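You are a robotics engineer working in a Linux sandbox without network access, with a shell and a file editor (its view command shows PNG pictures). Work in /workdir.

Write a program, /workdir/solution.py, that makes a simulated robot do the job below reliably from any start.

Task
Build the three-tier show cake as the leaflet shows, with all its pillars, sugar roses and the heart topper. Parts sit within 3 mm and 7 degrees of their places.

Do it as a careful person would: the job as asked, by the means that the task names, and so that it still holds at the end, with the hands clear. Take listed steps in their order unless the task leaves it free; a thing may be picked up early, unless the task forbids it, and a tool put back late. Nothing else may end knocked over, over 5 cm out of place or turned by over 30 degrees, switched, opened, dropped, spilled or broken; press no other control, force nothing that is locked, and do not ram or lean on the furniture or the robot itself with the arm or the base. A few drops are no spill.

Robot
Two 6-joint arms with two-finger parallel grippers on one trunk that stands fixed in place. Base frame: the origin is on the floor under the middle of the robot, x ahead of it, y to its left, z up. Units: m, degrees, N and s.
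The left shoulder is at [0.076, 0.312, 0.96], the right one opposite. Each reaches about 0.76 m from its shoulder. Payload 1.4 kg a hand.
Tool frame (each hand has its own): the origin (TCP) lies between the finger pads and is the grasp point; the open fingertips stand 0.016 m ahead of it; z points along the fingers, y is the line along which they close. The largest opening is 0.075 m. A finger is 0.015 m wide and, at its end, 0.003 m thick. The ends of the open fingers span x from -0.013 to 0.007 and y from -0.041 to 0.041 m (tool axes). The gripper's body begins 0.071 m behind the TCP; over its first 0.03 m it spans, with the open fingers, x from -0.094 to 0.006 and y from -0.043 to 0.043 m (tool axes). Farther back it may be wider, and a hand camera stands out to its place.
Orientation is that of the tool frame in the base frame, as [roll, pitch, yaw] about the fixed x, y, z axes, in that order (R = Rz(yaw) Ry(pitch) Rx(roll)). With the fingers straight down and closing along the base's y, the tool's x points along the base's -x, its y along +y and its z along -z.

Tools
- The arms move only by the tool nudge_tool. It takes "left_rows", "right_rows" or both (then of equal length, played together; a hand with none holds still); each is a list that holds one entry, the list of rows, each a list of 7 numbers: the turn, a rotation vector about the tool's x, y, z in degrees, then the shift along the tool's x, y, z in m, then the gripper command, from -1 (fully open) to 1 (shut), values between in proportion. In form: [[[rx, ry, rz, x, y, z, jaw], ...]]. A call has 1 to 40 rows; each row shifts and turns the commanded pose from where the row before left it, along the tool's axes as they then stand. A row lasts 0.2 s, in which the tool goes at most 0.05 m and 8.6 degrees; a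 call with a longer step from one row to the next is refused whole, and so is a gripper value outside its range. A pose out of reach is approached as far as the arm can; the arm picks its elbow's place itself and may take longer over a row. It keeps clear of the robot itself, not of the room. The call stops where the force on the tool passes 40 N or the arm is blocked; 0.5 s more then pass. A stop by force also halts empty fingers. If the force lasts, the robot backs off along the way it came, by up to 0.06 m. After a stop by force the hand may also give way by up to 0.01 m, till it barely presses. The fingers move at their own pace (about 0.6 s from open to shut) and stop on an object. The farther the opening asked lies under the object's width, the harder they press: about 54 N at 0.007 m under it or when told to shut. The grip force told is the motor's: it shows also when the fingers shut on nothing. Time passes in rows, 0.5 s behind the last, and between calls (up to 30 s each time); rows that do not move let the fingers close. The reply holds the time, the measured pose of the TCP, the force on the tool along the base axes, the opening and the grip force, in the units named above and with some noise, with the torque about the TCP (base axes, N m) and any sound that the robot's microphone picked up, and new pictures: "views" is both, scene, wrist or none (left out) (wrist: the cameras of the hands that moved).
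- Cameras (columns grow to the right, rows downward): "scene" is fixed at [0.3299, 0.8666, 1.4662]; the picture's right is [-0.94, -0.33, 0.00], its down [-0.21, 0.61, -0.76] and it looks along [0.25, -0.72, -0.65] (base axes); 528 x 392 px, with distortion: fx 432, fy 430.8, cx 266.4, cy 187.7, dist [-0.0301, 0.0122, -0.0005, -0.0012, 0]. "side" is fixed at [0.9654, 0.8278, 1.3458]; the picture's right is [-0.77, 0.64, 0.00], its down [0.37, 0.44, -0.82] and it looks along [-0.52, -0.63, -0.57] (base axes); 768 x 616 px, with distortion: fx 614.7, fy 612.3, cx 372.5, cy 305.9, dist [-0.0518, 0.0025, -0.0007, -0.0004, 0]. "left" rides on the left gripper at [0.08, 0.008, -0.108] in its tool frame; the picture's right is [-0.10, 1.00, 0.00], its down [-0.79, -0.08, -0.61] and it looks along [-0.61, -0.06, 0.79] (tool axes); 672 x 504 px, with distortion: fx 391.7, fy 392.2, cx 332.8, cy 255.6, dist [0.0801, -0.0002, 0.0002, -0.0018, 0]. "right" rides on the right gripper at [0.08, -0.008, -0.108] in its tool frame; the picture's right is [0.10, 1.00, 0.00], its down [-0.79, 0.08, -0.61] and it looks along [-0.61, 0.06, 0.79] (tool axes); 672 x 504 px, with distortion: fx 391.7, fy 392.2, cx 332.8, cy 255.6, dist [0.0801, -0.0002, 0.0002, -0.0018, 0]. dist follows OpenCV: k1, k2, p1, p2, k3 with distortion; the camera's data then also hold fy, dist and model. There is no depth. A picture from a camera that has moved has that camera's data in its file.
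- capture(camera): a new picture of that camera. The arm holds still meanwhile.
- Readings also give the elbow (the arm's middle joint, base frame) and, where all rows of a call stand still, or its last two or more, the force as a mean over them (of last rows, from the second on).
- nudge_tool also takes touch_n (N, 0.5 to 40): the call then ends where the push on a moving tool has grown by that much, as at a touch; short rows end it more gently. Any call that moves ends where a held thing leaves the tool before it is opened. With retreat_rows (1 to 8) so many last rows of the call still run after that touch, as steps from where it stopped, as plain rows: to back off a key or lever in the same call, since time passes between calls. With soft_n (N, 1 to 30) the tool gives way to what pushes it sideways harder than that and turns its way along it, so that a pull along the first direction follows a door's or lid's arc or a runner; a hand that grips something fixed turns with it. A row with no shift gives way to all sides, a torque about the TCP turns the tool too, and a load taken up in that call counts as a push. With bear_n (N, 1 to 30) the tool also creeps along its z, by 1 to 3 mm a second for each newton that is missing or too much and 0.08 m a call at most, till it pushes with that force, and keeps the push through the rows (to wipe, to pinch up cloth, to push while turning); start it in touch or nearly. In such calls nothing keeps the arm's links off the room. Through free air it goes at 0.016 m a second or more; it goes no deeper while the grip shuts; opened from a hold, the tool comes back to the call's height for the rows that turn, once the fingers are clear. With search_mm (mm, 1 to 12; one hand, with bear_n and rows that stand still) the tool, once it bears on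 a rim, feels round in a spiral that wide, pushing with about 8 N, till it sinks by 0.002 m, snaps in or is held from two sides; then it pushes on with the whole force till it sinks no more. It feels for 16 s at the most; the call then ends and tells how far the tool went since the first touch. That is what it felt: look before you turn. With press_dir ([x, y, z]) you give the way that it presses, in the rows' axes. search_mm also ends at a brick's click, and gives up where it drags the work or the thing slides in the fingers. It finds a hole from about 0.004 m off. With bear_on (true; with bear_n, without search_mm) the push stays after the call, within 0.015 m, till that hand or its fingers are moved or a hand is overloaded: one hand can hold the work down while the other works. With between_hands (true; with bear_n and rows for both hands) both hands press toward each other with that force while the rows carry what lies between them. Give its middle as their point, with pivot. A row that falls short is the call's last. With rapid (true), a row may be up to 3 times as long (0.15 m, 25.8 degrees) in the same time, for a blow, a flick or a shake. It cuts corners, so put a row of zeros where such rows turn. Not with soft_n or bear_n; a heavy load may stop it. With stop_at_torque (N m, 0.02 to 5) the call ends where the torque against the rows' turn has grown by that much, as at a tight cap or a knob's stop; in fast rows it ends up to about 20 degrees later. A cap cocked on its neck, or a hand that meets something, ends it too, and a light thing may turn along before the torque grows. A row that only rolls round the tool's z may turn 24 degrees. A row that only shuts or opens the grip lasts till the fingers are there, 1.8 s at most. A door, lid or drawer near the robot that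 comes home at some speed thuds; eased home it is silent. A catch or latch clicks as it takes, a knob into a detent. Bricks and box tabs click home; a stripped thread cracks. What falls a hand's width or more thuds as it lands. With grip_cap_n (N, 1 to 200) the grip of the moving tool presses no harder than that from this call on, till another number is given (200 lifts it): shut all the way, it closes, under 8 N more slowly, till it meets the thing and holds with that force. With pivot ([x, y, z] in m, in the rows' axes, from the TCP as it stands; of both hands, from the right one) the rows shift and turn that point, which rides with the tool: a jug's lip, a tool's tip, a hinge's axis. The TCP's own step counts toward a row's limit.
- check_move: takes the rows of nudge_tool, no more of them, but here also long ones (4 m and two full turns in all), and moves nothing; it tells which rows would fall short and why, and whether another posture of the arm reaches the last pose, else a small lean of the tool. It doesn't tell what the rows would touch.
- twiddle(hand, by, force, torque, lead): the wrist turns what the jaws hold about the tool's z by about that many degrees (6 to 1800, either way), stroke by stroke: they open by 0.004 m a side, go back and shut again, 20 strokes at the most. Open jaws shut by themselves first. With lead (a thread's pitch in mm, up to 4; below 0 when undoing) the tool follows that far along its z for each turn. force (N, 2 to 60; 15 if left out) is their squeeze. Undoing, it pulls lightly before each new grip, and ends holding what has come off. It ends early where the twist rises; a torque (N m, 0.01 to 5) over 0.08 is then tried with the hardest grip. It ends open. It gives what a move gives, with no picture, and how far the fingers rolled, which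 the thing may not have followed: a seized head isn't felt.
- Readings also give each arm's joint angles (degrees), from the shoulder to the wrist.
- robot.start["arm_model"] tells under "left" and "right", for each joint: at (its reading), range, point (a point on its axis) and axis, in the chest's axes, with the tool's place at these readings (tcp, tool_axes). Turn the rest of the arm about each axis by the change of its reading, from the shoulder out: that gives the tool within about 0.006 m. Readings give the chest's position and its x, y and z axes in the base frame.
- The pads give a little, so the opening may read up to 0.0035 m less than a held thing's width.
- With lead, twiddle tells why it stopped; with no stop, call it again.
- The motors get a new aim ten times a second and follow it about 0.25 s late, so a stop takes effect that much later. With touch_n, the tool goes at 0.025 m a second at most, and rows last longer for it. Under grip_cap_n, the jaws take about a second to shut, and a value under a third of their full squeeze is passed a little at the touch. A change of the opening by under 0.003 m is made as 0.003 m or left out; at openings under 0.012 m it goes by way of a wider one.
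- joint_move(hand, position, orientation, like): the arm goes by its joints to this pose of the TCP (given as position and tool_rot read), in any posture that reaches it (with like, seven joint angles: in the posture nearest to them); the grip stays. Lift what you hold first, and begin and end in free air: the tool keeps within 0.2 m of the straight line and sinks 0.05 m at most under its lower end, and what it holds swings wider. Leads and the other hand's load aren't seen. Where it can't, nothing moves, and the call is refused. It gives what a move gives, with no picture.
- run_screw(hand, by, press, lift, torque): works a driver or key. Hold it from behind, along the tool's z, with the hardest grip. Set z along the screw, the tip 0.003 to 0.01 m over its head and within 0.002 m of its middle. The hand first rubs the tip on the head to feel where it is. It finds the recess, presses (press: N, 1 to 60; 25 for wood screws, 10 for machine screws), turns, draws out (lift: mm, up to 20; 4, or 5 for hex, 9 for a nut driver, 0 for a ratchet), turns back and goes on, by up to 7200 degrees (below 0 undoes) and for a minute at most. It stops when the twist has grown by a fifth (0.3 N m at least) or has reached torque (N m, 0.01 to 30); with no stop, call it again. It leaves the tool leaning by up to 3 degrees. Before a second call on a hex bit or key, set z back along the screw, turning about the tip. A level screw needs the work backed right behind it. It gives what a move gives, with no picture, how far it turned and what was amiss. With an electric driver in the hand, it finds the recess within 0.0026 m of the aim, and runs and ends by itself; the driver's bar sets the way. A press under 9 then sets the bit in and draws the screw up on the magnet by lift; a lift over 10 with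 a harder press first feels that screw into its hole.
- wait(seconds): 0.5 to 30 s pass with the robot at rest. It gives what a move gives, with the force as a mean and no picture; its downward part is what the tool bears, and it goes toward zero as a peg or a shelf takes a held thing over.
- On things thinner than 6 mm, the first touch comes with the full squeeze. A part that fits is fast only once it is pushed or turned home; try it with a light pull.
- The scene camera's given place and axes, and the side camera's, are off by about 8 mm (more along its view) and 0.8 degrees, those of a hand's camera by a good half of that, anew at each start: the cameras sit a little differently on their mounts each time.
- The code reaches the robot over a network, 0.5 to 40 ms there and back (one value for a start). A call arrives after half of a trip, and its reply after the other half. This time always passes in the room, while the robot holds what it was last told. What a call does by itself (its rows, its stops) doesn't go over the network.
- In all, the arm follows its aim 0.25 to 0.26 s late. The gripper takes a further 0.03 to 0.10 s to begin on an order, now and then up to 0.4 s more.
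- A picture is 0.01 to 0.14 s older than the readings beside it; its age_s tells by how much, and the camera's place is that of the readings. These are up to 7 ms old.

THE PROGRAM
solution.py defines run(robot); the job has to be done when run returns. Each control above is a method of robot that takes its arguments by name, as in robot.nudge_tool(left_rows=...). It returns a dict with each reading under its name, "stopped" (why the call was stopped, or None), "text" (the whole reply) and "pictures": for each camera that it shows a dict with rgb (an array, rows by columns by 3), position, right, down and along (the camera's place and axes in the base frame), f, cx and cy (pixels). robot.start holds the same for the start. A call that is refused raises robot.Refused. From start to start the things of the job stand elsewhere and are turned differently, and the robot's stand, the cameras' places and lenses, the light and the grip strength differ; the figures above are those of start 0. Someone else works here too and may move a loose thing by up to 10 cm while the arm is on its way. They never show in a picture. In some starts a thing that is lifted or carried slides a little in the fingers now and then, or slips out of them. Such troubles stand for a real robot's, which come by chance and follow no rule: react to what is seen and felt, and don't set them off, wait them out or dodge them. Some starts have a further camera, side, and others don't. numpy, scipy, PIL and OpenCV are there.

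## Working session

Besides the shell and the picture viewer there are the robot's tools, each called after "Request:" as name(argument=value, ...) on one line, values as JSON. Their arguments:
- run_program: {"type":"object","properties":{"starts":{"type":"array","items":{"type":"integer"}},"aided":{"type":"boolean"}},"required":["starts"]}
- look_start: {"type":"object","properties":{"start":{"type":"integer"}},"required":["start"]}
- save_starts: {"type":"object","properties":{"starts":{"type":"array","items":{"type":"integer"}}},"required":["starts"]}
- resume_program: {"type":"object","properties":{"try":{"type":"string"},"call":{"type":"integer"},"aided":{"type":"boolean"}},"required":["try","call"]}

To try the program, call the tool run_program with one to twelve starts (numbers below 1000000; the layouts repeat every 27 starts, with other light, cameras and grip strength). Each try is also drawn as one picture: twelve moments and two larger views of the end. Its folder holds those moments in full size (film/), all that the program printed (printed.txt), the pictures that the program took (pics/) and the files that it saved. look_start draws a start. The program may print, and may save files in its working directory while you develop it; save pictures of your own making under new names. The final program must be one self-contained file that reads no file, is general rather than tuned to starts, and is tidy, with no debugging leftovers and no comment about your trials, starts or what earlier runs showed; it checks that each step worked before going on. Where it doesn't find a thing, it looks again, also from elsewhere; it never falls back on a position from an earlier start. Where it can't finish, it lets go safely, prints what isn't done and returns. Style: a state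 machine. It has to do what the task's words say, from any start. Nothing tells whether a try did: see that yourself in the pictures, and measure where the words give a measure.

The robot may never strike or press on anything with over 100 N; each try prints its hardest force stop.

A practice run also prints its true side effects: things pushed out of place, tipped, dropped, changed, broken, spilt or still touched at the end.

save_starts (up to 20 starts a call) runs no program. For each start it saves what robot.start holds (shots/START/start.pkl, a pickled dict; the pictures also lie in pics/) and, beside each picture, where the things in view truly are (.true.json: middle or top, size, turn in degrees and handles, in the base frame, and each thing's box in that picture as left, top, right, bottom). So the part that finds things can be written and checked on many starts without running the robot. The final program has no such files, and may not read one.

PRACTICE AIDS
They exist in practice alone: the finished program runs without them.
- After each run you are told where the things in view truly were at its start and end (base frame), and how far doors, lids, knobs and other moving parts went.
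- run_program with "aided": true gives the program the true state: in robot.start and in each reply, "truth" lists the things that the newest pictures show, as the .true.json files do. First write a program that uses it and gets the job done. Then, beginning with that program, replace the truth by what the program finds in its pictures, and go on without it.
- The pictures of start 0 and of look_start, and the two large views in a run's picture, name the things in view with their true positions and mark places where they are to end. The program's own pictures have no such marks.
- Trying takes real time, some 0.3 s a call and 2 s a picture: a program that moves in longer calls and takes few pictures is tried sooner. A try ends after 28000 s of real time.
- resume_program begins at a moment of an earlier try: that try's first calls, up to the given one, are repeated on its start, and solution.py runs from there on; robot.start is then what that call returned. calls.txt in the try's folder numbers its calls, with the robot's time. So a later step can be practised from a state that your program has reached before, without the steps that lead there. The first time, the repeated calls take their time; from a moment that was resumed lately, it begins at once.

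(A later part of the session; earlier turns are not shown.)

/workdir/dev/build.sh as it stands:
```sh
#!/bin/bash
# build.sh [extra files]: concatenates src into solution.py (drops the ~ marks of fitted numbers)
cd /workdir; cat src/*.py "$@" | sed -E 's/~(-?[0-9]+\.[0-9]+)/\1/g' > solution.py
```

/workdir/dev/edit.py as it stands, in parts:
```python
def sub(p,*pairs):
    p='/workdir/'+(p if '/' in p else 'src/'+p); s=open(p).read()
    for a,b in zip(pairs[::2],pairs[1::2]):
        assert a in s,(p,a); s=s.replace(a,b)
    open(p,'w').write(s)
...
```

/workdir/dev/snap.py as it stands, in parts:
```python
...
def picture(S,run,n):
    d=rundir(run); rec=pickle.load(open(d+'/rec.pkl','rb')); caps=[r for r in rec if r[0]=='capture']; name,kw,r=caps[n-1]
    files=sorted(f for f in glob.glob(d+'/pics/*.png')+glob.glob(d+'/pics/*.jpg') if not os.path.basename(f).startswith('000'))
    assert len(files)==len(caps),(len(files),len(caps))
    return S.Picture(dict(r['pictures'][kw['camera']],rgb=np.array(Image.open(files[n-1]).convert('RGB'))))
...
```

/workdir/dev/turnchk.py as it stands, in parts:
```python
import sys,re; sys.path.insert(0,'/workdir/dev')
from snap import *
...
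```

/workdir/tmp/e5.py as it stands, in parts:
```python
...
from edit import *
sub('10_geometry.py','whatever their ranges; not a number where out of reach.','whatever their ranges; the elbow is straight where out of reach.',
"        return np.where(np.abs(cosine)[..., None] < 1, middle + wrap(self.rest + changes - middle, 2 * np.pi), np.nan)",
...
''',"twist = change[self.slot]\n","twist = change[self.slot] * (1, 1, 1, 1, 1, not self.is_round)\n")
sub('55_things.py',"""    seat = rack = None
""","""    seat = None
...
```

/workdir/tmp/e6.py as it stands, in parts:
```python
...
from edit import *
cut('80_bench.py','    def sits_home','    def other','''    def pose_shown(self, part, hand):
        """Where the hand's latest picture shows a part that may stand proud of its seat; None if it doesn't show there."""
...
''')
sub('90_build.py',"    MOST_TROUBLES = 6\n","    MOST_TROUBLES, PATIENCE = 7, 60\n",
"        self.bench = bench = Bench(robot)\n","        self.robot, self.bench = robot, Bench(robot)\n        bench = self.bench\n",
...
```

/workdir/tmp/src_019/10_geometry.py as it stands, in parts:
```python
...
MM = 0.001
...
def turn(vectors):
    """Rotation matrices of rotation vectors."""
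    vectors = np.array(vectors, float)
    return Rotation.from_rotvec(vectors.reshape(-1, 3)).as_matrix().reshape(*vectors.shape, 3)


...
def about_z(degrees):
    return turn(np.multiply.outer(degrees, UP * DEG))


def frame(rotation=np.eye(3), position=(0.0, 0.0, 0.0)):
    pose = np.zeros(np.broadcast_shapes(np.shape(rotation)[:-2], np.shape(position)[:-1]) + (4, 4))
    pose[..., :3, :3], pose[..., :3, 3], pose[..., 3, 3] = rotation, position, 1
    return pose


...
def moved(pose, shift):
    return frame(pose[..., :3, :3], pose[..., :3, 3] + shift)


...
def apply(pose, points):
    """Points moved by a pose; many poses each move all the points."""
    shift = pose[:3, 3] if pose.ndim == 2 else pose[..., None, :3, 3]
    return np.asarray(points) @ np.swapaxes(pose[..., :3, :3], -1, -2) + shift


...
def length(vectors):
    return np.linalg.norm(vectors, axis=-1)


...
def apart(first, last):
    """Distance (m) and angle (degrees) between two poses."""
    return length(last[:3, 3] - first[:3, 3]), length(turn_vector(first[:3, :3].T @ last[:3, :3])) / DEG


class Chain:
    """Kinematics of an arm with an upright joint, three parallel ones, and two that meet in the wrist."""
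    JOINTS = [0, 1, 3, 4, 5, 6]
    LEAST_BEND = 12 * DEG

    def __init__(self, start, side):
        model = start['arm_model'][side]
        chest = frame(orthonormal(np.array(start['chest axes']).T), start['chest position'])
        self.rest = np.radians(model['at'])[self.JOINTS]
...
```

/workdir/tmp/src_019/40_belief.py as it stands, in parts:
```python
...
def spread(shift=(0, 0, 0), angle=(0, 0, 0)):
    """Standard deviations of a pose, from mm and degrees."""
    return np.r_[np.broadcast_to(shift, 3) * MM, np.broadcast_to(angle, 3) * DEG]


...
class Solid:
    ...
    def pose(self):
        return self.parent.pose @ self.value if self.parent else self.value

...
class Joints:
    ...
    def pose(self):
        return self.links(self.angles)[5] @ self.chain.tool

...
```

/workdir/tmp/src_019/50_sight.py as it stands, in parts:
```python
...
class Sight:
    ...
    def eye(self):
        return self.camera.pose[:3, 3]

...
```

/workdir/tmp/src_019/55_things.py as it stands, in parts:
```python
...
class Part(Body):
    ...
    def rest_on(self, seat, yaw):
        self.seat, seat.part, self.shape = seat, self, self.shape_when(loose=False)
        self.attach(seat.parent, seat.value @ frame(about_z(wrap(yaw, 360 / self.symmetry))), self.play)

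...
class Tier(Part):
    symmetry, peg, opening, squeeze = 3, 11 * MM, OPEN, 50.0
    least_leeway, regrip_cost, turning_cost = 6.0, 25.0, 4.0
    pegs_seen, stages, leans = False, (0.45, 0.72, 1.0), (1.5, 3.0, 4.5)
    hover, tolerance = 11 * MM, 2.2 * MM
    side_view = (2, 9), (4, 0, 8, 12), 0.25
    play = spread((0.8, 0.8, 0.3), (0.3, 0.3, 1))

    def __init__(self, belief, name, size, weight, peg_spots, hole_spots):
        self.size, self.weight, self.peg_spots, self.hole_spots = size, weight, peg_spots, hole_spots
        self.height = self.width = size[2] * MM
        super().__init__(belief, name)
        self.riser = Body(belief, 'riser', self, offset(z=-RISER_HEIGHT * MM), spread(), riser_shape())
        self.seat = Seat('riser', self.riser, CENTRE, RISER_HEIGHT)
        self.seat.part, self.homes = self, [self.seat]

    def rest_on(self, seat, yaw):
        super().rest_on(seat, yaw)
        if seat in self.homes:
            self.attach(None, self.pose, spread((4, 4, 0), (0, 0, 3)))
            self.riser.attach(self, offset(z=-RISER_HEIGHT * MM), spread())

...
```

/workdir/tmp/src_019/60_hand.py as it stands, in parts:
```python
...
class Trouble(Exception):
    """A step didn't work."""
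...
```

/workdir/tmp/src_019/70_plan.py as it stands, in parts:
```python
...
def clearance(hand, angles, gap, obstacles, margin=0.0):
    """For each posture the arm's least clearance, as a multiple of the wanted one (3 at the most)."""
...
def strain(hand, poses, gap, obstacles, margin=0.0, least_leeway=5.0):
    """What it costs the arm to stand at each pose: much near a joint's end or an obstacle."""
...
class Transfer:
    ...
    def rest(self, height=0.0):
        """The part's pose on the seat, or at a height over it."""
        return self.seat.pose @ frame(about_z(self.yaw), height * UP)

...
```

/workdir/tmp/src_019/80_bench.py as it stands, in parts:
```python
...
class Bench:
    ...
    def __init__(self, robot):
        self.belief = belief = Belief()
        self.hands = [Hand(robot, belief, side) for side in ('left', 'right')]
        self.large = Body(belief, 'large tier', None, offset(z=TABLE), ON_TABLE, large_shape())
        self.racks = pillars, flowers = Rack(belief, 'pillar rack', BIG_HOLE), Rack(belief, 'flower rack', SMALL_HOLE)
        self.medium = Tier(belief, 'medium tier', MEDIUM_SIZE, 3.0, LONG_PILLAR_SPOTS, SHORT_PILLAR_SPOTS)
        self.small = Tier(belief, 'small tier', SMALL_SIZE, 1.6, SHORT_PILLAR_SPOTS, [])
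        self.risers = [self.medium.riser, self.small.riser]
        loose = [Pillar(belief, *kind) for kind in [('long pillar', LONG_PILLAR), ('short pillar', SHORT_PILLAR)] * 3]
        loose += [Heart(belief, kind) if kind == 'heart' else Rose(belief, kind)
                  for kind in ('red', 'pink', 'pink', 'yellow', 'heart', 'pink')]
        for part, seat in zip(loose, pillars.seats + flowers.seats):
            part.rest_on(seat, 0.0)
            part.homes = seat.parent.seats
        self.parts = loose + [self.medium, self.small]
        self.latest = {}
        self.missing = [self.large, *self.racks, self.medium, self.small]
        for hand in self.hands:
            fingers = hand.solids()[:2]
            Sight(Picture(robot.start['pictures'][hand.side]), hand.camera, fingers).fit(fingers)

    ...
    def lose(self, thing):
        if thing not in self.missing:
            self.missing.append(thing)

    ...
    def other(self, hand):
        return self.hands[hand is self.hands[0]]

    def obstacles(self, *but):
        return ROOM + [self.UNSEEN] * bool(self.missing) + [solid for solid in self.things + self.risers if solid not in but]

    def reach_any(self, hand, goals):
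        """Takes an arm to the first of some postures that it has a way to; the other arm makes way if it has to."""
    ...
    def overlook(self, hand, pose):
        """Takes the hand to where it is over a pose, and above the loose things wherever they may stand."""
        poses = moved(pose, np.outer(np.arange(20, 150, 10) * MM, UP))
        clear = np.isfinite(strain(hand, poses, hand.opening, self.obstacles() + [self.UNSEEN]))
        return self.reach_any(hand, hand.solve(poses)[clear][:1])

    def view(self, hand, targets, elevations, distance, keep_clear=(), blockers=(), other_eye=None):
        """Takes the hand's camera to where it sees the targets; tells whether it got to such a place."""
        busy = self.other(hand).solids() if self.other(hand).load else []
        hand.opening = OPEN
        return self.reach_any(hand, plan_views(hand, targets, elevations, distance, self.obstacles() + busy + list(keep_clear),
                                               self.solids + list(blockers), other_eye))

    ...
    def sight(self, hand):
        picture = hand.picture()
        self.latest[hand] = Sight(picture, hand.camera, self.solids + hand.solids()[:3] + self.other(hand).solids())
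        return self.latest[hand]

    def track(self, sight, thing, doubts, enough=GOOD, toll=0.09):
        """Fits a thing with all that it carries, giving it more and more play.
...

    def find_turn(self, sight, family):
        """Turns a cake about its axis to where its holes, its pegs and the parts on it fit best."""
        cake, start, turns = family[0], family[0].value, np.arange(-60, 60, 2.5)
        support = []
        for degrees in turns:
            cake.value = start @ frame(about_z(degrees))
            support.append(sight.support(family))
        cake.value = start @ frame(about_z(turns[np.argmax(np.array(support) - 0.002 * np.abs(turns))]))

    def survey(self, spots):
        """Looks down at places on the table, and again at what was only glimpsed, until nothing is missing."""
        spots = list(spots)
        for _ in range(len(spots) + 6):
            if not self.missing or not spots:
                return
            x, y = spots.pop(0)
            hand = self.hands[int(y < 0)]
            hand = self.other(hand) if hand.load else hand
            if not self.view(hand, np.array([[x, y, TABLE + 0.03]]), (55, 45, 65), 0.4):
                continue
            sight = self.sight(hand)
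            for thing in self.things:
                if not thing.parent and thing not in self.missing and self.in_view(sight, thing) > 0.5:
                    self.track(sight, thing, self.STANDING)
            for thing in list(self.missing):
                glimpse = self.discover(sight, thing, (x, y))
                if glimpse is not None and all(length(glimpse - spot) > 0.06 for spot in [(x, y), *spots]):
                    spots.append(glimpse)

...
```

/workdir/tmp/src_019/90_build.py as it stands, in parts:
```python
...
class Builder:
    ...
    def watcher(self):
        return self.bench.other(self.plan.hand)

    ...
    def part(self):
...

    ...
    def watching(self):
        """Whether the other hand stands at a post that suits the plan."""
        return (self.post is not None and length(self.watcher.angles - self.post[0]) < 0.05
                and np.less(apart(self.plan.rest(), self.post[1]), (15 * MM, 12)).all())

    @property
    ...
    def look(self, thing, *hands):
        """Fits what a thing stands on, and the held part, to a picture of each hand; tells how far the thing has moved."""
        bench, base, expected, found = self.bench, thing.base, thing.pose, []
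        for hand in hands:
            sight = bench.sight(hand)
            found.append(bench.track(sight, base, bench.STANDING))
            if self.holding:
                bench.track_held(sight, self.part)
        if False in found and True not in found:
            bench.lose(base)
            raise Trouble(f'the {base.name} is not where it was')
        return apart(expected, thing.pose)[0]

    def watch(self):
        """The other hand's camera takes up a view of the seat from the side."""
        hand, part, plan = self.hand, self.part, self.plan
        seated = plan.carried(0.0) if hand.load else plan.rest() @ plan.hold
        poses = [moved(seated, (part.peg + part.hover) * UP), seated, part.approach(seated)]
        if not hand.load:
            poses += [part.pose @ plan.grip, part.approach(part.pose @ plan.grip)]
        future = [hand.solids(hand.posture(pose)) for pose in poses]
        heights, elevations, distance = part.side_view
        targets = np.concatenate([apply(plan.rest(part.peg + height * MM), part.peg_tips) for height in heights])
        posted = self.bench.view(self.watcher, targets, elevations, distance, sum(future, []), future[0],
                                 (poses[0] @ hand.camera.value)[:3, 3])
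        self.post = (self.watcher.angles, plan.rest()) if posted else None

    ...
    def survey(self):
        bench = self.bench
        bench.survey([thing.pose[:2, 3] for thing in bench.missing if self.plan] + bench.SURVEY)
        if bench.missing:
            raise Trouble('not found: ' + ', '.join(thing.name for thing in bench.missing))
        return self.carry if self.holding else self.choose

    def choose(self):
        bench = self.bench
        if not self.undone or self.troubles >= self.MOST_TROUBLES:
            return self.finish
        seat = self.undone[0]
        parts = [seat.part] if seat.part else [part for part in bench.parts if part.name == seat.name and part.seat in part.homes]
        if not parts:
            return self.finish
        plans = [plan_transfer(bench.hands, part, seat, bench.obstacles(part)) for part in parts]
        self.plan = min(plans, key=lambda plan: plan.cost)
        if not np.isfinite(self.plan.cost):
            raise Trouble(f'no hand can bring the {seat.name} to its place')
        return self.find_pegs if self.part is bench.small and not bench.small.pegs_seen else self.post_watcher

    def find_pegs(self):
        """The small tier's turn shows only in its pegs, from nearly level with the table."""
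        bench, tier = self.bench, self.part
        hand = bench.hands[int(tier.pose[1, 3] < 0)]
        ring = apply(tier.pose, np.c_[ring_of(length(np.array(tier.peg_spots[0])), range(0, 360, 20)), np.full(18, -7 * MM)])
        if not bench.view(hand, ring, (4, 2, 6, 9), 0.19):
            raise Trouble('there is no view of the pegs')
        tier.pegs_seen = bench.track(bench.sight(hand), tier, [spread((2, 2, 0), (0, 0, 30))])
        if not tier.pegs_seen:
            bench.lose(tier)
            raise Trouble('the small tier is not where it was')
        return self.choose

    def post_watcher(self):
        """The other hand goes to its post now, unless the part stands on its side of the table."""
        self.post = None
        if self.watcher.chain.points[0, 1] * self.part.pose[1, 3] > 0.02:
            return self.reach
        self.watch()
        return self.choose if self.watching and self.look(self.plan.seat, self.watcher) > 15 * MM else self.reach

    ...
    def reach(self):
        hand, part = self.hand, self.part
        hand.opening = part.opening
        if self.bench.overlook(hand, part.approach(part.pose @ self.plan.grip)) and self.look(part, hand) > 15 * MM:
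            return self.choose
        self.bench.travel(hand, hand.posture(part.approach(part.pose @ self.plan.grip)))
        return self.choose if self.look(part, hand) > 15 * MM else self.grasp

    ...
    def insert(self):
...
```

View /workdir/tmp/o.png

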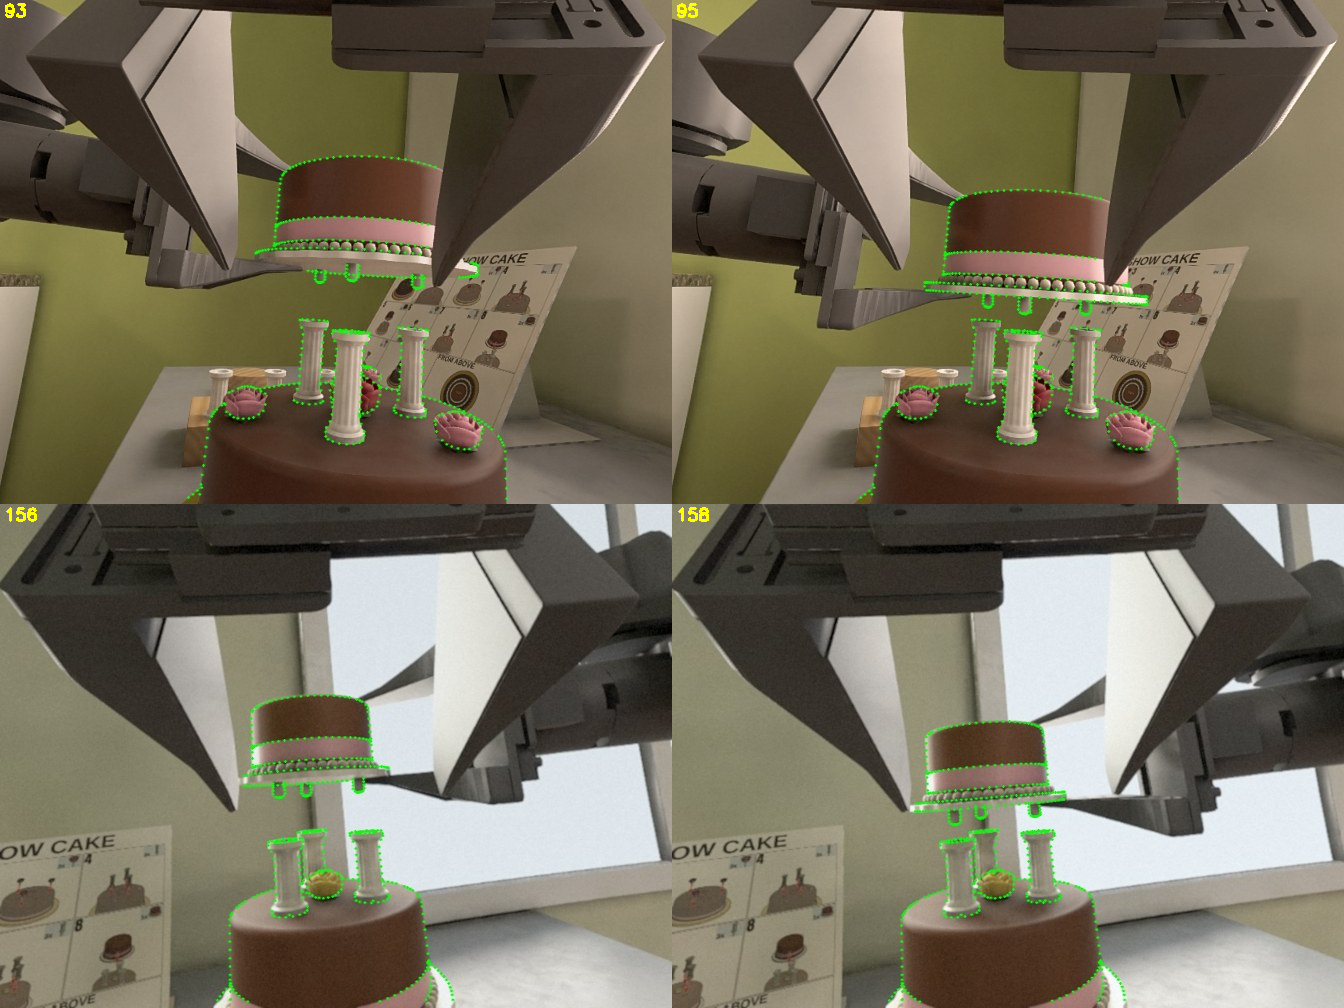

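```bash
cd /workdir; ls runs/017_start12/pics | grep -v json | sort | sed -n '36,44p' | tr '\n' ' '; sed -i "s|if not os.path.basename(f).startswith('000'))|if not os.path.basename(f).startswith('000')); files.sort(key=lambda f:int(os.path.basename(f).split('_')[0]))|" dev/snap.py
cat > tmp/e.py <<'E'
import sys; sys.path.insert(0,'/workdir/dev')
from edit import *
sub('10_geometry.py','''class Chain:''','''def alike(first, last):
    """Whether what was planned for one pose will do for the other."""
    return np.less(apart(first, last), (15 * MM, 12)).all()


class Chain:''')
sub('55_things.py','''    pegs_seen, stages, leans = False, (0.45, 0.72, 1.0), (1.5, 3.0, 4.5)
''','''    stages, leans = (0.45, 0.72, 1.0), (1.5, 3.0, 4.5)
''','''        self.seat.part, self.homes = self, [self.seat]
''','''        self.seat.part, self.homes, self.sure_pose = self, [self.seat], np.eye(4)
''','''        super().rest_on(seat, yaw)
        if seat in self.homes:
''','''        super().rest_on(seat, yaw)
        self.sure_pose = self.pose
        if seat in self.homes:
''')
sub('80_bench.py','''        self.latest = {}
''','''        self.latest, self.out_of_bounds = {}, []
''','''ROOM + [self.UNSEEN] * bool(self.missing) + [solid''','''ROOM + self.out_of_bounds + [solid''',
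'''        clear = np.isfinite(strain(hand, poses, hand.opening, self.obstacles() + [self.UNSEEN]))
''','''        clear = np.isfinite(strain(hand, poses, hand.opening, self.obstacles(hand.load) + [self.UNSEEN]))
''','''    def find_turn(self, sight, family):
        """Turns a cake about its axis to where its holes, its pegs and the parts on it fit best."""
''','''    def find_turn(self, sight, family, toll=0.0):
        """Turns a cake about its axis to where its holes, its pegs and the parts on it fit best; tells by how much."""
''','''        cake.value = start @ frame(about_z(turns[np.argmax(np.array(support) - 0.002 * np.abs(turns))]))
''','''        best = turns[np.argmax(np.array(support) - 0.002 * np.abs(turns) - toll * (turns != 0))]
        cake.value = start @ frame(about_z(best))
        return best
''','''    def survey(self, spots):
        """Looks down at places on the table, and again at what was only glimpsed, until nothing is missing."""
        spots = list(spots)
''','''    def survey(self, spots):
        """While a thing is missing, the arms keep above all that may stand on the table."""
        for hand in self.hands:
            if clearance(hand, hand.angles, hand.gap, [self.UNSEEN])[0] < 0.5 and not self.overlook(hand, hand.tool.pose):
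                self.reach_any(hand, [hand.home])
        self.out_of_bounds = [self.UNSEEN]
        try:
            self.scan(list(spots))
        finally:
            self.out_of_bounds = []

    def scan(self, spots):
        """Looks down at places on the table, and again at what was only glimpsed, until nothing is missing."""
''')
sub('90_build.py','''        return (self.post is not None and length(self.watcher.angles - self.post[0]) < 0.05
                and np.less(apart(self.plan.rest(), self.post[1]), (15 * MM, 12)).all())
''','''        return bool(self.post) and length(self.watcher.angles - self.post[0]) < 0.05 and alike(self.plan.rest(), self.post[1])
''','''to a picture of each hand; tells how far the thing has moved."""''','''to a picture of each hand; tells whether the thing has moved."""''',
'''        return apart(expected, thing.pose)[0]
''','''        return not alike(expected, thing.pose)
''',''') > 15 * MM else''',''') else''',''') > 15 * MM:''','''):''',
'''        bench.survey([thing.pose[:2, 3] for thing in bench.missing if self.plan] + bench.SURVEY)
''','''        if bench.missing:
            bench.survey([thing.pose[:2, 3] for thing in bench.missing if self.plan] + bench.SURVEY)
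''','''        return self.find_pegs if self.part is bench.small and not bench.small.pegs_seen else self.post_watcher
''','''        unsure = self.part is bench.small and not alike(self.part.pose, self.part.sure_pose)
        return self.find_pegs if unsure and self.part.seat in self.part.homes else self.post_watcher
''','''        ring = apply(tier.pose''','''        if bench.view(hand, tier.pose[None, :3, 3], (35, 45, 25), 0.25, [bench.UNSEEN]):
            self.look(tier, hand)
        ring = apply(tier.pose''','''        tier.pegs_seen = bench.track(bench.sight(hand), tier, [spread((2, 2, 0), (0, 0, 30))])
        if not tier.pegs_seen:
            bench.lose(tier)
            raise Trouble('the small tier is not where it was')
''','''        if not bench.track(bench.sight(hand), tier, [spread((2, 2, 0), (0, 0, 30))]):
            bench.lose(tier)
            raise Trouble('the small tier is not where it was')
        tier.sure_pose = tier.pose
''','''            if self.look(plan.seat, *self.eyes):
                return self.carry
''','''            if self.look(plan.seat, *self.eyes) or self.turn_corrected():
                return self.carry
''','''    def watch(self):
''','''    def turn_corrected(self):
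        """From the side, a held tier's near peg can be taken for a far one: tries it at every turn."""
        return (isinstance(self.part, Tier) and self.watching
                and self.bench.find_turn(self.bench.latest[self.watcher], [self.part], toll=12.0))

    def watch(self):
''')
E
python3 tmp/e.py; python3 -u dev/turnchk.py medium 017 2>&1 | head -1; grep -n "pegs_seen" dev/*.py; WRAP=emu python3 -u dev/mock.py 7 8 | tail -8
```

```text
1014_left.png 1015_right.png 1018_left.png 1019_right.png 1023_left.png 1024_right.png 1027_left.png 1028_right.png 1036_right.png 17_12 med 34 -10@-2 | med 40 -15@2
7 [0.596 0.026] 301 calls 131s: [0] emu large tier [-8.0, 75.0]; [3] emu flower rack [-4.0, 47.0]; [5] emu pillar rack [-7.0, -46.0]; [7] emu medium tier [66.0, -13.0]; [12] emu small tier [19.0, 64.0]; [12] the right arm finds no clear way; [14] the cake is built; [14] placed 14/14, 503 calls, 202 pictures, 131 s
```

```bash
cd /workdir; dev/build.sh dev/wrap.py dev/emu.py; rm -rf tmp/src_020; cp -r src tmp/src_020
```

```text
(no output)
```

Request:
run_program(starts=[194,195,201,204,208,209,210,211], aided=true)

```text
start 194: the program ran to its end; ended at 875 s after 643 calls; force stops 0; side effects: none; picture: runs/020_start194/film.png
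truly, at the start (base frame, m): large dummy tier middle [0.582, 0.028, 0.783], turned -93.0 degrees; medium dummy tier middle [0.615, 0.46, 0.803], turned -84.0 degrees; small dummy tier middle [0.465, -0.34, 0.798], turned -38.0 degrees; long pillar middle [0.472, 0.273, 0.794], turned 90.0 degrees; short pillar middle [0.472, 0.217, 0.786], turned 90.0 degrees; long pillar middle [0.53, 0.273, 0.794], turned 90.0 degrees; short pillar middle [0.53, 0.217, 0.786], turned 90.0 degrees; long pillar middle [0.588, 0.273, 0.794], turned 90.0 degrees; short pillar middle [0.588, 0.217, 0.786], turned 90.0 degrees; pink sugar rose middle [0.472, -0.213, 0.774], turned -120.0 degrees; pink sugar rose middle [0.53, -0.157, 0.774], turned 140.0 degrees; pink sugar rose middle [0.588, -0.213, 0.774], turned -20.0 degrees; red sugar rose middle [0.472, -0.157, 0.778], turned 90.0 degrees; yellow sugar rose middle [0.53, -0.213, 0.774], turned -70.0 degrees; heart topper middle [0.588, -0.157, 0.793], turned -90.0 degrees; wooden riser middle [0.465, -0.34, 0.758], turned 117.0 degrees
truly, at the end (base frame, m): large dummy tier middle [0.582, 0.028, 0.783], turned -93.0 degrees; medium dummy tier middle [0.581, 0.028, 0.916], turned -92.0 degrees; small dummy tier middle [0.581, 0.028, 1.023], turned -93.0 degrees; long pillar middle [0.627, 0.026, 0.845], turned 87.0 degrees; short pillar middle [0.615, 0.026, 0.965], turned 87.0 degrees; long pillar middle [0.56, 0.069, 0.845], turned 87.0 degrees; short pillar middle [0.566, 0.058, 0.965], turned 86.0 degrees; long pillar middle [0.557, -0.011, 0.845], turned 88.0 degrees; short pillar middle [0.563, -0.001, 0.965], turned 92.0 degrees; pink sugar rose middle [0.618, -0.04, 0.825], turned -124.0 degrees; pink sugar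 rose middle [0.624, 0.094, 0.825], turned 138.0 degrees; pink sugar rose middle [0.504, 0.032, 0.825], turned -22.0 degrees; red sugar rose middle [0.582, 0.029, 0.829], turned 88.0 degrees; yellow sugar rose middle [0.581, 0.028, 0.953], turned -62.0 degrees; heart topper middle [0.581, 0.029, 1.074], turned -93.0 degrees; wooden riser middle [0.465, -0.34, 0.758], turned 117.0 degrees
emu large tier [59.0, -40.0]
emu flower rack [-43.0, 13.0]
emu pillar rack [-33.0, -70.0]
the pillar rack is not where it was
emu medium tier [2.0, 44.0]
the medium tier is not where it was
emu small tier [-9.0, 71.0]
the cake is built
placed 14/14, 643 calls, 230 pictures, 1294 s

start 195: the program ran to its end; ended at 829 s after 606 calls; force stops 0; side effects: none; picture: runs/020_start195/film.png
truly, at the start (base frame, m): large dummy tier middle [0.596, 0.032, 0.783], turned -84.0 degrees; medium dummy tier middle [0.615, 0.406, 0.803], turned -98.0 degrees; small dummy tier middle [0.547, -0.369, 0.798], turned -53.0 degrees; long pillar middle [0.472, 0.273, 0.794], turned 90.0 degrees; short pillar middle [0.472, 0.217, 0.786], turned 90.0 degrees; long pillar middle [0.53, 0.273, 0.794], turned 90.0 degrees; short pillar middle [0.53, 0.217, 0.786], turned 90.0 degrees; long pillar middle [0.588, 0.273, 0.794], turned 90.0 degrees; short pillar middle [0.588, 0.217, 0.786], turned 90.0 degrees; pink sugar rose middle [0.472, -0.213, 0.774], turned -120.0 degrees; pink sugar rose middle [0.53, -0.157, 0.774], turned 140.0 degrees; pink sugar rose middle [0.588, -0.213, 0.774], turned -20.0 degrees; red sugar rose middle [0.472, -0.157, 0.778], turned 90.0 degrees; yellow sugar rose middle [0.53, -0.213, 0.774], turned -70.0 degrees; heart topper middle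 [0.588, -0.157, 0.793], turned -90.0 degrees; wooden riser middle [0.547, -0.369, 0.758], turned 102.0 degrees
truly, at the end (base frame, m): large dummy tier middle [0.596, 0.032, 0.783], turned -84.0 degrees; medium dummy tier middle [0.596, 0.031, 0.916], turned -84.0 degrees; small dummy tier middle [0.596, 0.031, 1.023], turned -84.0 degrees; long pillar middle [0.642, 0.036, 0.845], turned 96.0 degrees; short pillar middle [0.629, 0.034, 0.965], turned 94.0 degrees; long pillar middle [0.569, 0.069, 0.845], turned 96.0 degrees; short pillar middle [0.576, 0.058, 0.965], turned 98.0 degrees; long pillar middle [0.577, -0.01, 0.845], turned 96.0 degrees; short pillar middle [0.582, 0.0, 0.965], turned 97.0 degrees; pink sugar rose middle [0.641, -0.031, 0.825], turned -115.0 degrees; pink sugar rose middle [0.629, 0.103, 0.825], turned 146.0 degrees; pink sugar rose middle [0.518, 0.025, 0.825], turned -14.0 degrees; red sugar rose middle [0.596, 0.033, 0.829], turned 96.0 degrees; yellow sugar rose middle [0.595, 0.031, 0.953], turned -64.0 degrees; heart topper middle [0.595, 0.032, 1.074], turned -84.0 degrees; wooden riser middle [0.547, -0.369, 0.758], turned 102.0 degrees
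emu large tier [48.0, -15.0]
emu medium tier [-40.0, -5.0]
emu flower rack [-23.0, 51.0]
emu pillar rack [-70.0, -62.0]
the pillar rack is not where it was
emu small tier [-87.0, 9.0]
the cake is built
placed 14/14, 606 calls, 205 pictures, 1203 s

start 201: the program ran to its end; ended at 766 s after 561 calls; force stops 0; side effects: none; picture: runs/020_start201/film.png
truly, at the start (base frame, m): large dummy tier middle [0.559, 0.043, 0.783], turned -88.0 degrees; medium dummy tier middle [0.526, 0.44, 0.803], turned -100.0 degrees; small dummy tier middle [0.448, -0.297, 0.798], turned -87.0 degrees; long pillar middle [0.472, 0.273, 0.794], turned 90.0 degrees; short pillar middle [0.472, 0.217, 0.786], turned 90.0 degrees; long pillar middle [0.53, 0.273, 0.794], turned 90.0 degrees; short pillar middle [0.53, 0.217, 0.786], turned 90.0 degrees; long pillar middle [0.588, 0.273, 0.794], turned 90.0 degrees; short pillar middle [0.588, 0.217, 0.786], turned 90.0 degrees; pink sugar rose middle [0.471, -0.193, 0.774], turned -117.0 degrees; pink sugar rose middle [0.526, -0.134, 0.774], turned 143.0 degrees; pink sugar rose middle [0.587, -0.187, 0.774], turned -17.0 degrees; red sugar rose middle [0.468, -0.137, 0.778], turned 93.0 degrees; yellow sugar rose middle [0.529, -0.19, 0.774], turned -67.0 degrees; heart topper middle [0.584, -0.131, 0.793], turned -87.0 degrees; wooden riser middle [0.448, -0.297, 0.758], turned 68.0 degrees
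truly, at the end (base frame, m): large dummy tier middle [0.559, 0.043, 0.783], turned -88.0 degrees; medium dummy tier middle [0.559, 0.043, 0.916], turned -88.0 degrees; small dummy tier middle [0.559, 0.042, 1.023], turned -88.0 degrees; long pillar middle [0.606, 0.045, 0.845], turned 93.0 degrees; short pillar middle [0.593, 0.044, 0.965], turned 93.0 degrees; long pillar middle [0.535, 0.082, 0.845], turned 92.0 degrees; short pillar middle [0.541, 0.071, 0.965], turned 94.0 degrees; long pillar middle [0.538, 0.002, 0.845], turned 92.0 degrees; short pillar middle [0.543, 0.012, 0.965], turned 92.0 degrees; pink sugar rose middle [0.601, -0.022, 0.825], turned -119.0 degrees; pink sugar rose middle [0.596, 0.113, 0.825], turned 143.0 degrees; pink sugar rose middle [0.481, 0.041, 0.825], turned -13.0 degrees; red sugar rose middle [0.56, 0.044, 0.829], turned 92.0 degrees; yellow sugar rose middle [0.559, 0.043, 0.953], turned -47.0 degrees; heart topper middle [0.583, -0.131, 0.793], turned -87.0 degrees; wooden riser middle [0.448, -0.297, 0.758], turned 69.0 degrees
emu large tier [79.0, 6.0]
emu pillar rack [33.0, 76.0]
emu medium tier [-15.0, 72.0]
the medium tier is not where it was
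emu flower rack [74.0, -4.0]
emu small tier [-2.0, 97.0]
the left arm finds no clear way
the left arm finds no clear way
the left arm finds no clear way
the left arm finds no clear way
the left arm finds no clear way
the left arm finds no clear way
the left arm finds no clear way
the left arm finds no clear way
the left arm finds no clear way
the left arm finds no clear way
not done: heart
placed 13/14, 561 calls, 199 pictures, 1173 s

start 204: the program ran to its end; ended at 847 s after 615 calls; force stops 0; side effects: none; picture: runs/020_start204/film.png
truly, at the start (base frame, m): large dummy tier middle [0.587, 0.028, 0.783], turned -96.0 degrees; medium dummy tier middle [0.464, 0.422, 0.803], turned -92.0 degrees; small dummy tier middle [0.449, -0.335, 0.798], turned -52.0 degrees; long pillar middle [0.472, 0.273, 0.794], turned 90.0 degrees; short pillar middle [0.472, 0.217, 0.786], turned 90.0 degrees; long pillar middle [0.53, 0.273, 0.794], turned 90.0 degrees; short pillar middle [0.53, 0.217, 0.786], turned 90.0 degrees; long pillar middle [0.588, 0.273, 0.794], turned 90.0 degrees; short pillar middle [0.588, 0.217, 0.786], turned 90.0 degrees; pink sugar rose middle [0.472, -0.213, 0.774], turned -120.0 degrees; pink sugar rose middle [0.53, -0.157, 0.774], turned 140.0 degrees; pink sugar rose middle [0.588, -0.213, 0.774], turned -20.0 degrees; red sugar rose middle [0.472, -0.157, 0.778], turned 90.0 degrees; yellow sugar rose middle [0.53, -0.213, 0.774], turned -70.0 degrees; heart topper middle [0.588, -0.157, 0.793], turned -90.0 degrees; wooden riser middle [0.464, 0.422, 0.758], turned 63.0 degrees
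truly, at the end (base frame, m): large dummy tier middle [0.587, 0.028, 0.783], turned -96.0 degrees; medium dummy tier middle [0.587, 0.027, 0.916], turned -96.0 degrees; small dummy tier middle [0.587, 0.028, 1.023], turned -97.0 degrees; long pillar middle [0.633, 0.023, 0.845], turned 85.0 degrees; short pillar middle [0.62, 0.024, 0.965], turned 80.0 degrees; long pillar middle [0.568, 0.069, 0.845], turned 85.0 degrees; short pillar middle [0.573, 0.059, 0.965], turned 79.0 degrees; long pillar middle [0.56, -0.01, 0.845], turned 85.0 degrees; short pillar middle [0.567, 0.0, 0.965], turned 84.0 degrees; pink sugar rose middle [0.619, -0.043, 0.825], turned -125.0 degrees; pink sugar rose middle [0.633, 0.091, 0.825], turned 135.0 degrees; pink sugar rose middle [0.509, 0.036, 0.825], turned -25.0 degrees; red sugar rose middle [0.587, 0.029, 0.829], turned 83.0 degrees; yellow sugar rose middle [0.586, 0.027, 0.953], turned -50.0 degrees; heart topper middle [0.587, 0.027, 1.074], turned -97.0 degrees; wooden riser middle [0.45, -0.335, 0.758], turned 103.0 degrees
emu flower rack [76.0, -64.0]
emu large tier [-39.0, 60.0]
emu medium tier [-72.0, 4.0]
emu pillar rack [-76.0, 65.0]
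the pillar rack is not where it was
emu small tier [-27.0, 92.0]
the cake is built
placed 14/14, 615 calls, 209 pictures, 1244 s

start 208: the program ran to its end; ended at 844 s after 602 calls; force stops 0; side effects: none; picture: runs/020_start208/film.png
truly, at the start (base frame, m): large dummy tier middle [0.593, 0.033, 0.783], turned -93.0 degrees; medium dummy tier middle [0.505, 0.448, 0.803], turned -46.0 degrees; small dummy tier middle [0.552, -0.357, 0.798], turned -70.0 degrees; long pillar middle [0.472, 0.273, 0.794], turned 90.0 degrees; short pillar middle [0.472, 0.217, 0.786], turned 90.0 degrees; long pillar middle [0.53, 0.273, 0.794], turned 90.0 degrees; short pillar middle [0.53, 0.217, 0.786], turned 90.0 degrees; long pillar middle [0.588, 0.273, 0.794], turned 90.0 degrees; short pillar middle [0.588, 0.217, 0.786], turned 90.0 degrees; pink sugar rose middle [0.454, -0.207, 0.774], turned -122.0 degrees; pink sugar rose middle [0.514, -0.154, 0.774], turned 138.0 degrees; pink sugar rose middle [0.57, -0.212, 0.774], turned -22.0 degrees; red sugar rose middle [0.456, -0.151, 0.778], turned 88.0 degrees; yellow sugar rose middle [0.512, -0.21, 0.774], turned -72.0 degrees; heart topper middle [0.572, -0.156, 0.793], turned -92.0 degrees; wooden riser middle [0.505, 0.448, 0.758], turned 109.0 degrees
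truly, at the end (base frame, m): large dummy tier middle [0.593, 0.033, 0.783], turned -93.0 degrees; medium dummy tier middle [0.593, 0.032, 0.916], turned -93.0 degrees; small dummy tier middle [0.593, 0.031, 1.023], turned -93.0 degrees; long pillar middle [0.639, 0.03, 0.845], turned 86.0 degrees; short pillar middle [0.627, 0.03, 0.965], turned 91.0 degrees; long pillar middle [0.572, 0.073, 0.845], turned 87.0 degrees; short pillar middle [0.578, 0.062, 0.965], turned 88.0 degrees; long pillar middle [0.568, -0.006, 0.845], turned 86.0 degrees; short pillar middle [0.574, 0.003, 0.965], turned 87.0 degrees; pink sugar rose middle [0.628, -0.037, 0.825], turned -124.0 degrees; pink sugar rose middle [0.636, 0.098, 0.825], turned 138.0 degrees; pink sugar rose middle [0.516, 0.037, 0.825], turned -24.0 degrees; red sugar rose middle [0.593, 0.033, 0.829], turned 86.0 degrees; yellow sugar rose middle [0.594, 0.032, 0.953], turned -74.0 degrees; heart topper middle [0.593, 0.03, 1.074], turned -93.0 degrees; wooden riser middle [0.505, 0.448, 0.758], turned 109.0 degrees
emu large tier [-29.0, 35.0]
emu pillar rack [19.0, 39.0]
emu medium tier [-4.0, 90.0]
the medium tier is not where it was
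emu flower rack [-76.0, 40.0]
the flower rack is not where it was
emu small tier [41.0, 1.0]
the cake is built
placed 14/14, 602 calls, 212 pictures, 1216 s

start 209: the program ran to its end; ended at 868 s after 620 calls; force stops 0; side effects: none; picture: runs/020_start209/film.png
truly, at the start (base frame, m): large dummy tier middle [0.53, 0.033, 0.783], turned -94.0 degrees; medium dummy tier middle [0.531, 0.406, 0.803], turned -84.0 degrees; small dummy tier middle [0.644, -0.371, 0.798], turned -34.0 degrees; long pillar middle [0.472, 0.273, 0.794], turned 90.0 degrees; short pillar middle [0.472, 0.217, 0.786], turned 90.0 degrees; long pillar middle [0.53, 0.273, 0.794], turned 90.0 degrees; short pillar middle [0.53, 0.217, 0.786], turned 90.0 degrees; long pillar middle [0.588, 0.273, 0.794], turned 90.0 degrees; short pillar middle [0.588, 0.217, 0.786], turned 90.0 degrees; pink sugar rose middle [0.48, -0.204, 0.774], turned -118.0 degrees; pink sugar rose middle [0.536, -0.146, 0.774], turned 142.0 degrees; pink sugar rose middle [0.596, -0.2, 0.774], turned -18.0 degrees; red sugar rose middle [0.478, -0.148, 0.778], turned 92.0 degrees; yellow sugar rose middle [0.538, -0.202, 0.774], turned -68.0 degrees; heart topper middle [0.594, -0.144, 0.793], turned -88.0 degrees; wooden riser middle [0.531, 0.406, 0.758], turned 71.0 degrees
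truly, at the end (base frame, m): large dummy tier middle [0.53, 0.033, 0.783], turned -94.0 degrees; medium dummy tier middle [0.53, 0.033, 0.916], turned -94.0 degrees; small dummy tier middle [0.529, 0.033, 1.023], turned -94.0 degrees; long pillar middle [0.576, 0.03, 0.845], turned 86.0 degrees; short pillar middle [0.563, 0.031, 0.965], turned 87.0 degrees; long pillar middle [0.509, 0.074, 0.845], turned 86.0 degrees; short pillar middle [0.515, 0.063, 0.965], turned 87.0 degrees; long pillar middle [0.504, -0.005, 0.845], turned 86.0 degrees; short pillar middle [0.51, 0.005, 0.965], turned 88.0 degrees; pink sugar rose middle [0.574, 0.099, 0.825], turned -124.0 degrees; pink sugar rose middle [0.566, -0.036, 0.825], turned 136.0 degrees; pink sugar rose middle [0.453, 0.039, 0.825], turned -23.0 degrees; red sugar rose middle [0.53, 0.034, 0.829], turned 1.0 degrees; yellow sugar rose middle [0.529, 0.034, 0.953], turned -73.0 degrees; heart topper middle [0.529, 0.034, 1.074], turned -93.0 degrees; wooden riser middle [0.531, 0.406, 0.758], turned 71.0 degrees
emu large tier [23.0, -59.0]
the right arm finds no clear way
the right arm finds no clear way
emu flower rack [-30.0, 83.0]
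emu pillar rack [-17.0, -78.0]
emu medium tier [-94.0, 21.0]
the medium tier is not where it was
emu small tier [-1.0, -54.0]
the cake is built
placed 14/14, 620 calls, 212 pictures, 1241 s

start 210: the program ran to its end; ended at 663 s after 470 calls; force stops 0; side effects: none; picture: runs/020_start210/film.png
truly, at the start (base frame, m): large dummy tier middle [0.584, 0.023, 0.783], turned -85.0 degrees; medium dummy tier middle [0.638, 0.434, 0.803], turned -91.0 degrees; small dummy tier middle [0.636, -0.35, 0.798], turned -64.0 degrees; long pillar middle [0.435, 0.259, 0.794], turned 93.0 degrees; short pillar middle [0.439, 0.203, 0.786], turned 93.0 degrees; long pillar middle [0.493, 0.262, 0.794], turned 93.0 degrees; short pillar middle [0.497, 0.206, 0.786], turned 93.0 degrees; long pillar middle [0.551, 0.266, 0.794], turned 93.0 degrees; short pillar middle [0.554, 0.21, 0.786], turned 93.0 degrees; pink sugar rose middle [0.472, -0.213, 0.774], turned -120.0 degrees; pink sugar rose middle [0.53, -0.157, 0.774], turned 140.0 degrees; pink sugar rose middle [0.588, -0.213, 0.774], turned -20.0 degrees; red sugar rose middle [0.472, -0.157, 0.778], turned 90.0 degrees; yellow sugar rose middle [0.53, -0.213, 0.774], turned -70.0 degrees; heart topper middle [0.588, -0.157, 0.793], turned -90.0 degrees; pillar rack middle [0.495, 0.234, 0.758], turned -87.0 degrees
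truly, at the end (base frame, m): large dummy tier middle [0.584, 0.023, 0.783], turned -85.0 degrees; medium dummy tier middle [0.584, 0.023, 0.916], turned -84.0 degrees; small dummy tier middle [0.636, -0.35, 0.798], turned -64.0 degrees; long pillar middle [0.629, 0.027, 0.845], turned 96.0 degrees; short pillar middle [0.617, 0.026, 0.965], turned 116.0 degrees; long pillar middle [0.557, 0.06, 0.845], turned 95.0 degrees; short pillar middle [0.563, 0.05, 0.965], turned 96.0 degrees; long pillar middle [0.564, -0.019, 0.845], turned 96.0 degrees; short pillar middle [0.569, -0.008, 0.965], turned 97.0 degrees; pink sugar rose middle [0.617, 0.094, 0.825], turned -99.0 degrees; pink sugar rose middle [0.629, -0.04, 0.825], turned 146.0 degrees; pink sugar rose middle [0.506, 0.016, 0.825], turned -15.0 degrees; red sugar rose middle [0.584, 0.024, 0.829], turned 95.0 degrees; yellow sugar rose middle [0.583, 0.023, 0.953], turned -65.0 degrees; heart topper middle [0.588, -0.157, 0.793], turned -90.0 degrees; wooden riser middle [0.636, -0.35, 0.758], turned 91.0 degrees
emu large tier [75.0, -4.0]
emu pillar rack [-54.0, 46.0]
emu medium tier [47.0, -9.0]
emu flower rack [42.0, -15.0]
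emu small tier [87.0, 38.0]
the right arm finds no clear way
there is no view of the pegs
there is no view of the pegs
there is no view of the pegs
there is no view of the pegs
there is no view of the pegs
there is no view of the pegs
not done: small tier, heart
placed 12/14, 470 calls, 165 pictures, 1112 s

start 211: the program ran to its end; ended at 767 s after 560 calls; force stops 0; side effects: none; picture: runs/020_start211/film.png
truly, at the start (base frame, m): large dummy tier middle [0.54, 0.021, 0.783], turned -95.0 degrees; medium dummy tier middle [0.525, 0.426, 0.803], turned -46.0 degrees; small dummy tier middle [0.602, -0.337, 0.798], turned -57.0 degrees; long pillar middle [0.457, 0.27, 0.794], turned 90.0 degrees; short pillar middle [0.457, 0.214, 0.786], turned 90.0 degrees; long pillar middle [0.515, 0.27, 0.794], turned 90.0 degrees; short pillar middle [0.515, 0.214, 0.786], turned 90.0 degrees; long pillar middle [0.573, 0.27, 0.794], turned 90.0 degrees; short pillar middle [0.573, 0.214, 0.786], turned 90.0 degrees; pink sugar rose middle [0.472, -0.213, 0.774], turned -120.0 degrees; pink sugar rose middle [0.53, -0.157, 0.774], turned 140.0 degrees; pink sugar rose middle [0.588, -0.213, 0.774], turned -20.0 degrees; red sugar rose middle [0.472, -0.157, 0.778], turned 90.0 degrees; yellow sugar rose middle [0.53, -0.213, 0.774], turned -70.0 degrees; heart topper middle [0.588, -0.157, 0.793], turned -90.0 degrees; wooden riser middle [0.525, 0.426, 0.758], turned 109.0 degrees
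truly, at the end (base frame, m): large dummy tier middle [0.54, 0.021, 0.783], turned -95.0 degrees; medium dummy tier middle [0.541, 0.021, 0.916], turned -94.0 degrees; small dummy tier middle [0.54, 0.021, 1.023], turned -95.0 degrees; long pillar middle [0.587, 0.017, 0.845], turned 86.0 degrees; short pillar middle [0.574, 0.018, 0.965], turned 83.0 degrees; long pillar middle [0.521, 0.063, 0.845], turned 86.0 degrees; short pillar middle [0.526, 0.051, 0.965], turned 86.0 degrees; long pillar middle [0.514, -0.017, 0.845], turned 85.0 degrees; short pillar middle [0.521, -0.008, 0.965], turned 86.0 degrees; pink sugar rose middle [0.585, 0.086, 0.825], turned -126.0 degrees; pink sugar rose middle [0.574, -0.049, 0.825], turned 135.0 degrees; pink sugar rose middle [0.463, 0.028, 0.825], turned -25.0 degrees; red sugar rose middle [0.541, 0.022, 0.829], turned 85.0 degrees; yellow sugar rose middle [0.54, 0.021, 0.953], turned -74.0 degrees; heart topper middle [0.54, 0.021, 1.074], turned -95.0 degrees; wooden riser middle [0.525, 0.426, 0.758], turned 109.0 degrees
emu flower rack [98.0, -7.0]
emu large tier [77.0, 34.0]
emu medium tier [-3.0, 79.0]
emu pillar rack [-50.0, 20.0]
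the pillar rack is not where it was
emu small tier [43.0, -19.0]
the cake is built
placed 14/14, 560 calls, 209 pictures, 1146 s
```

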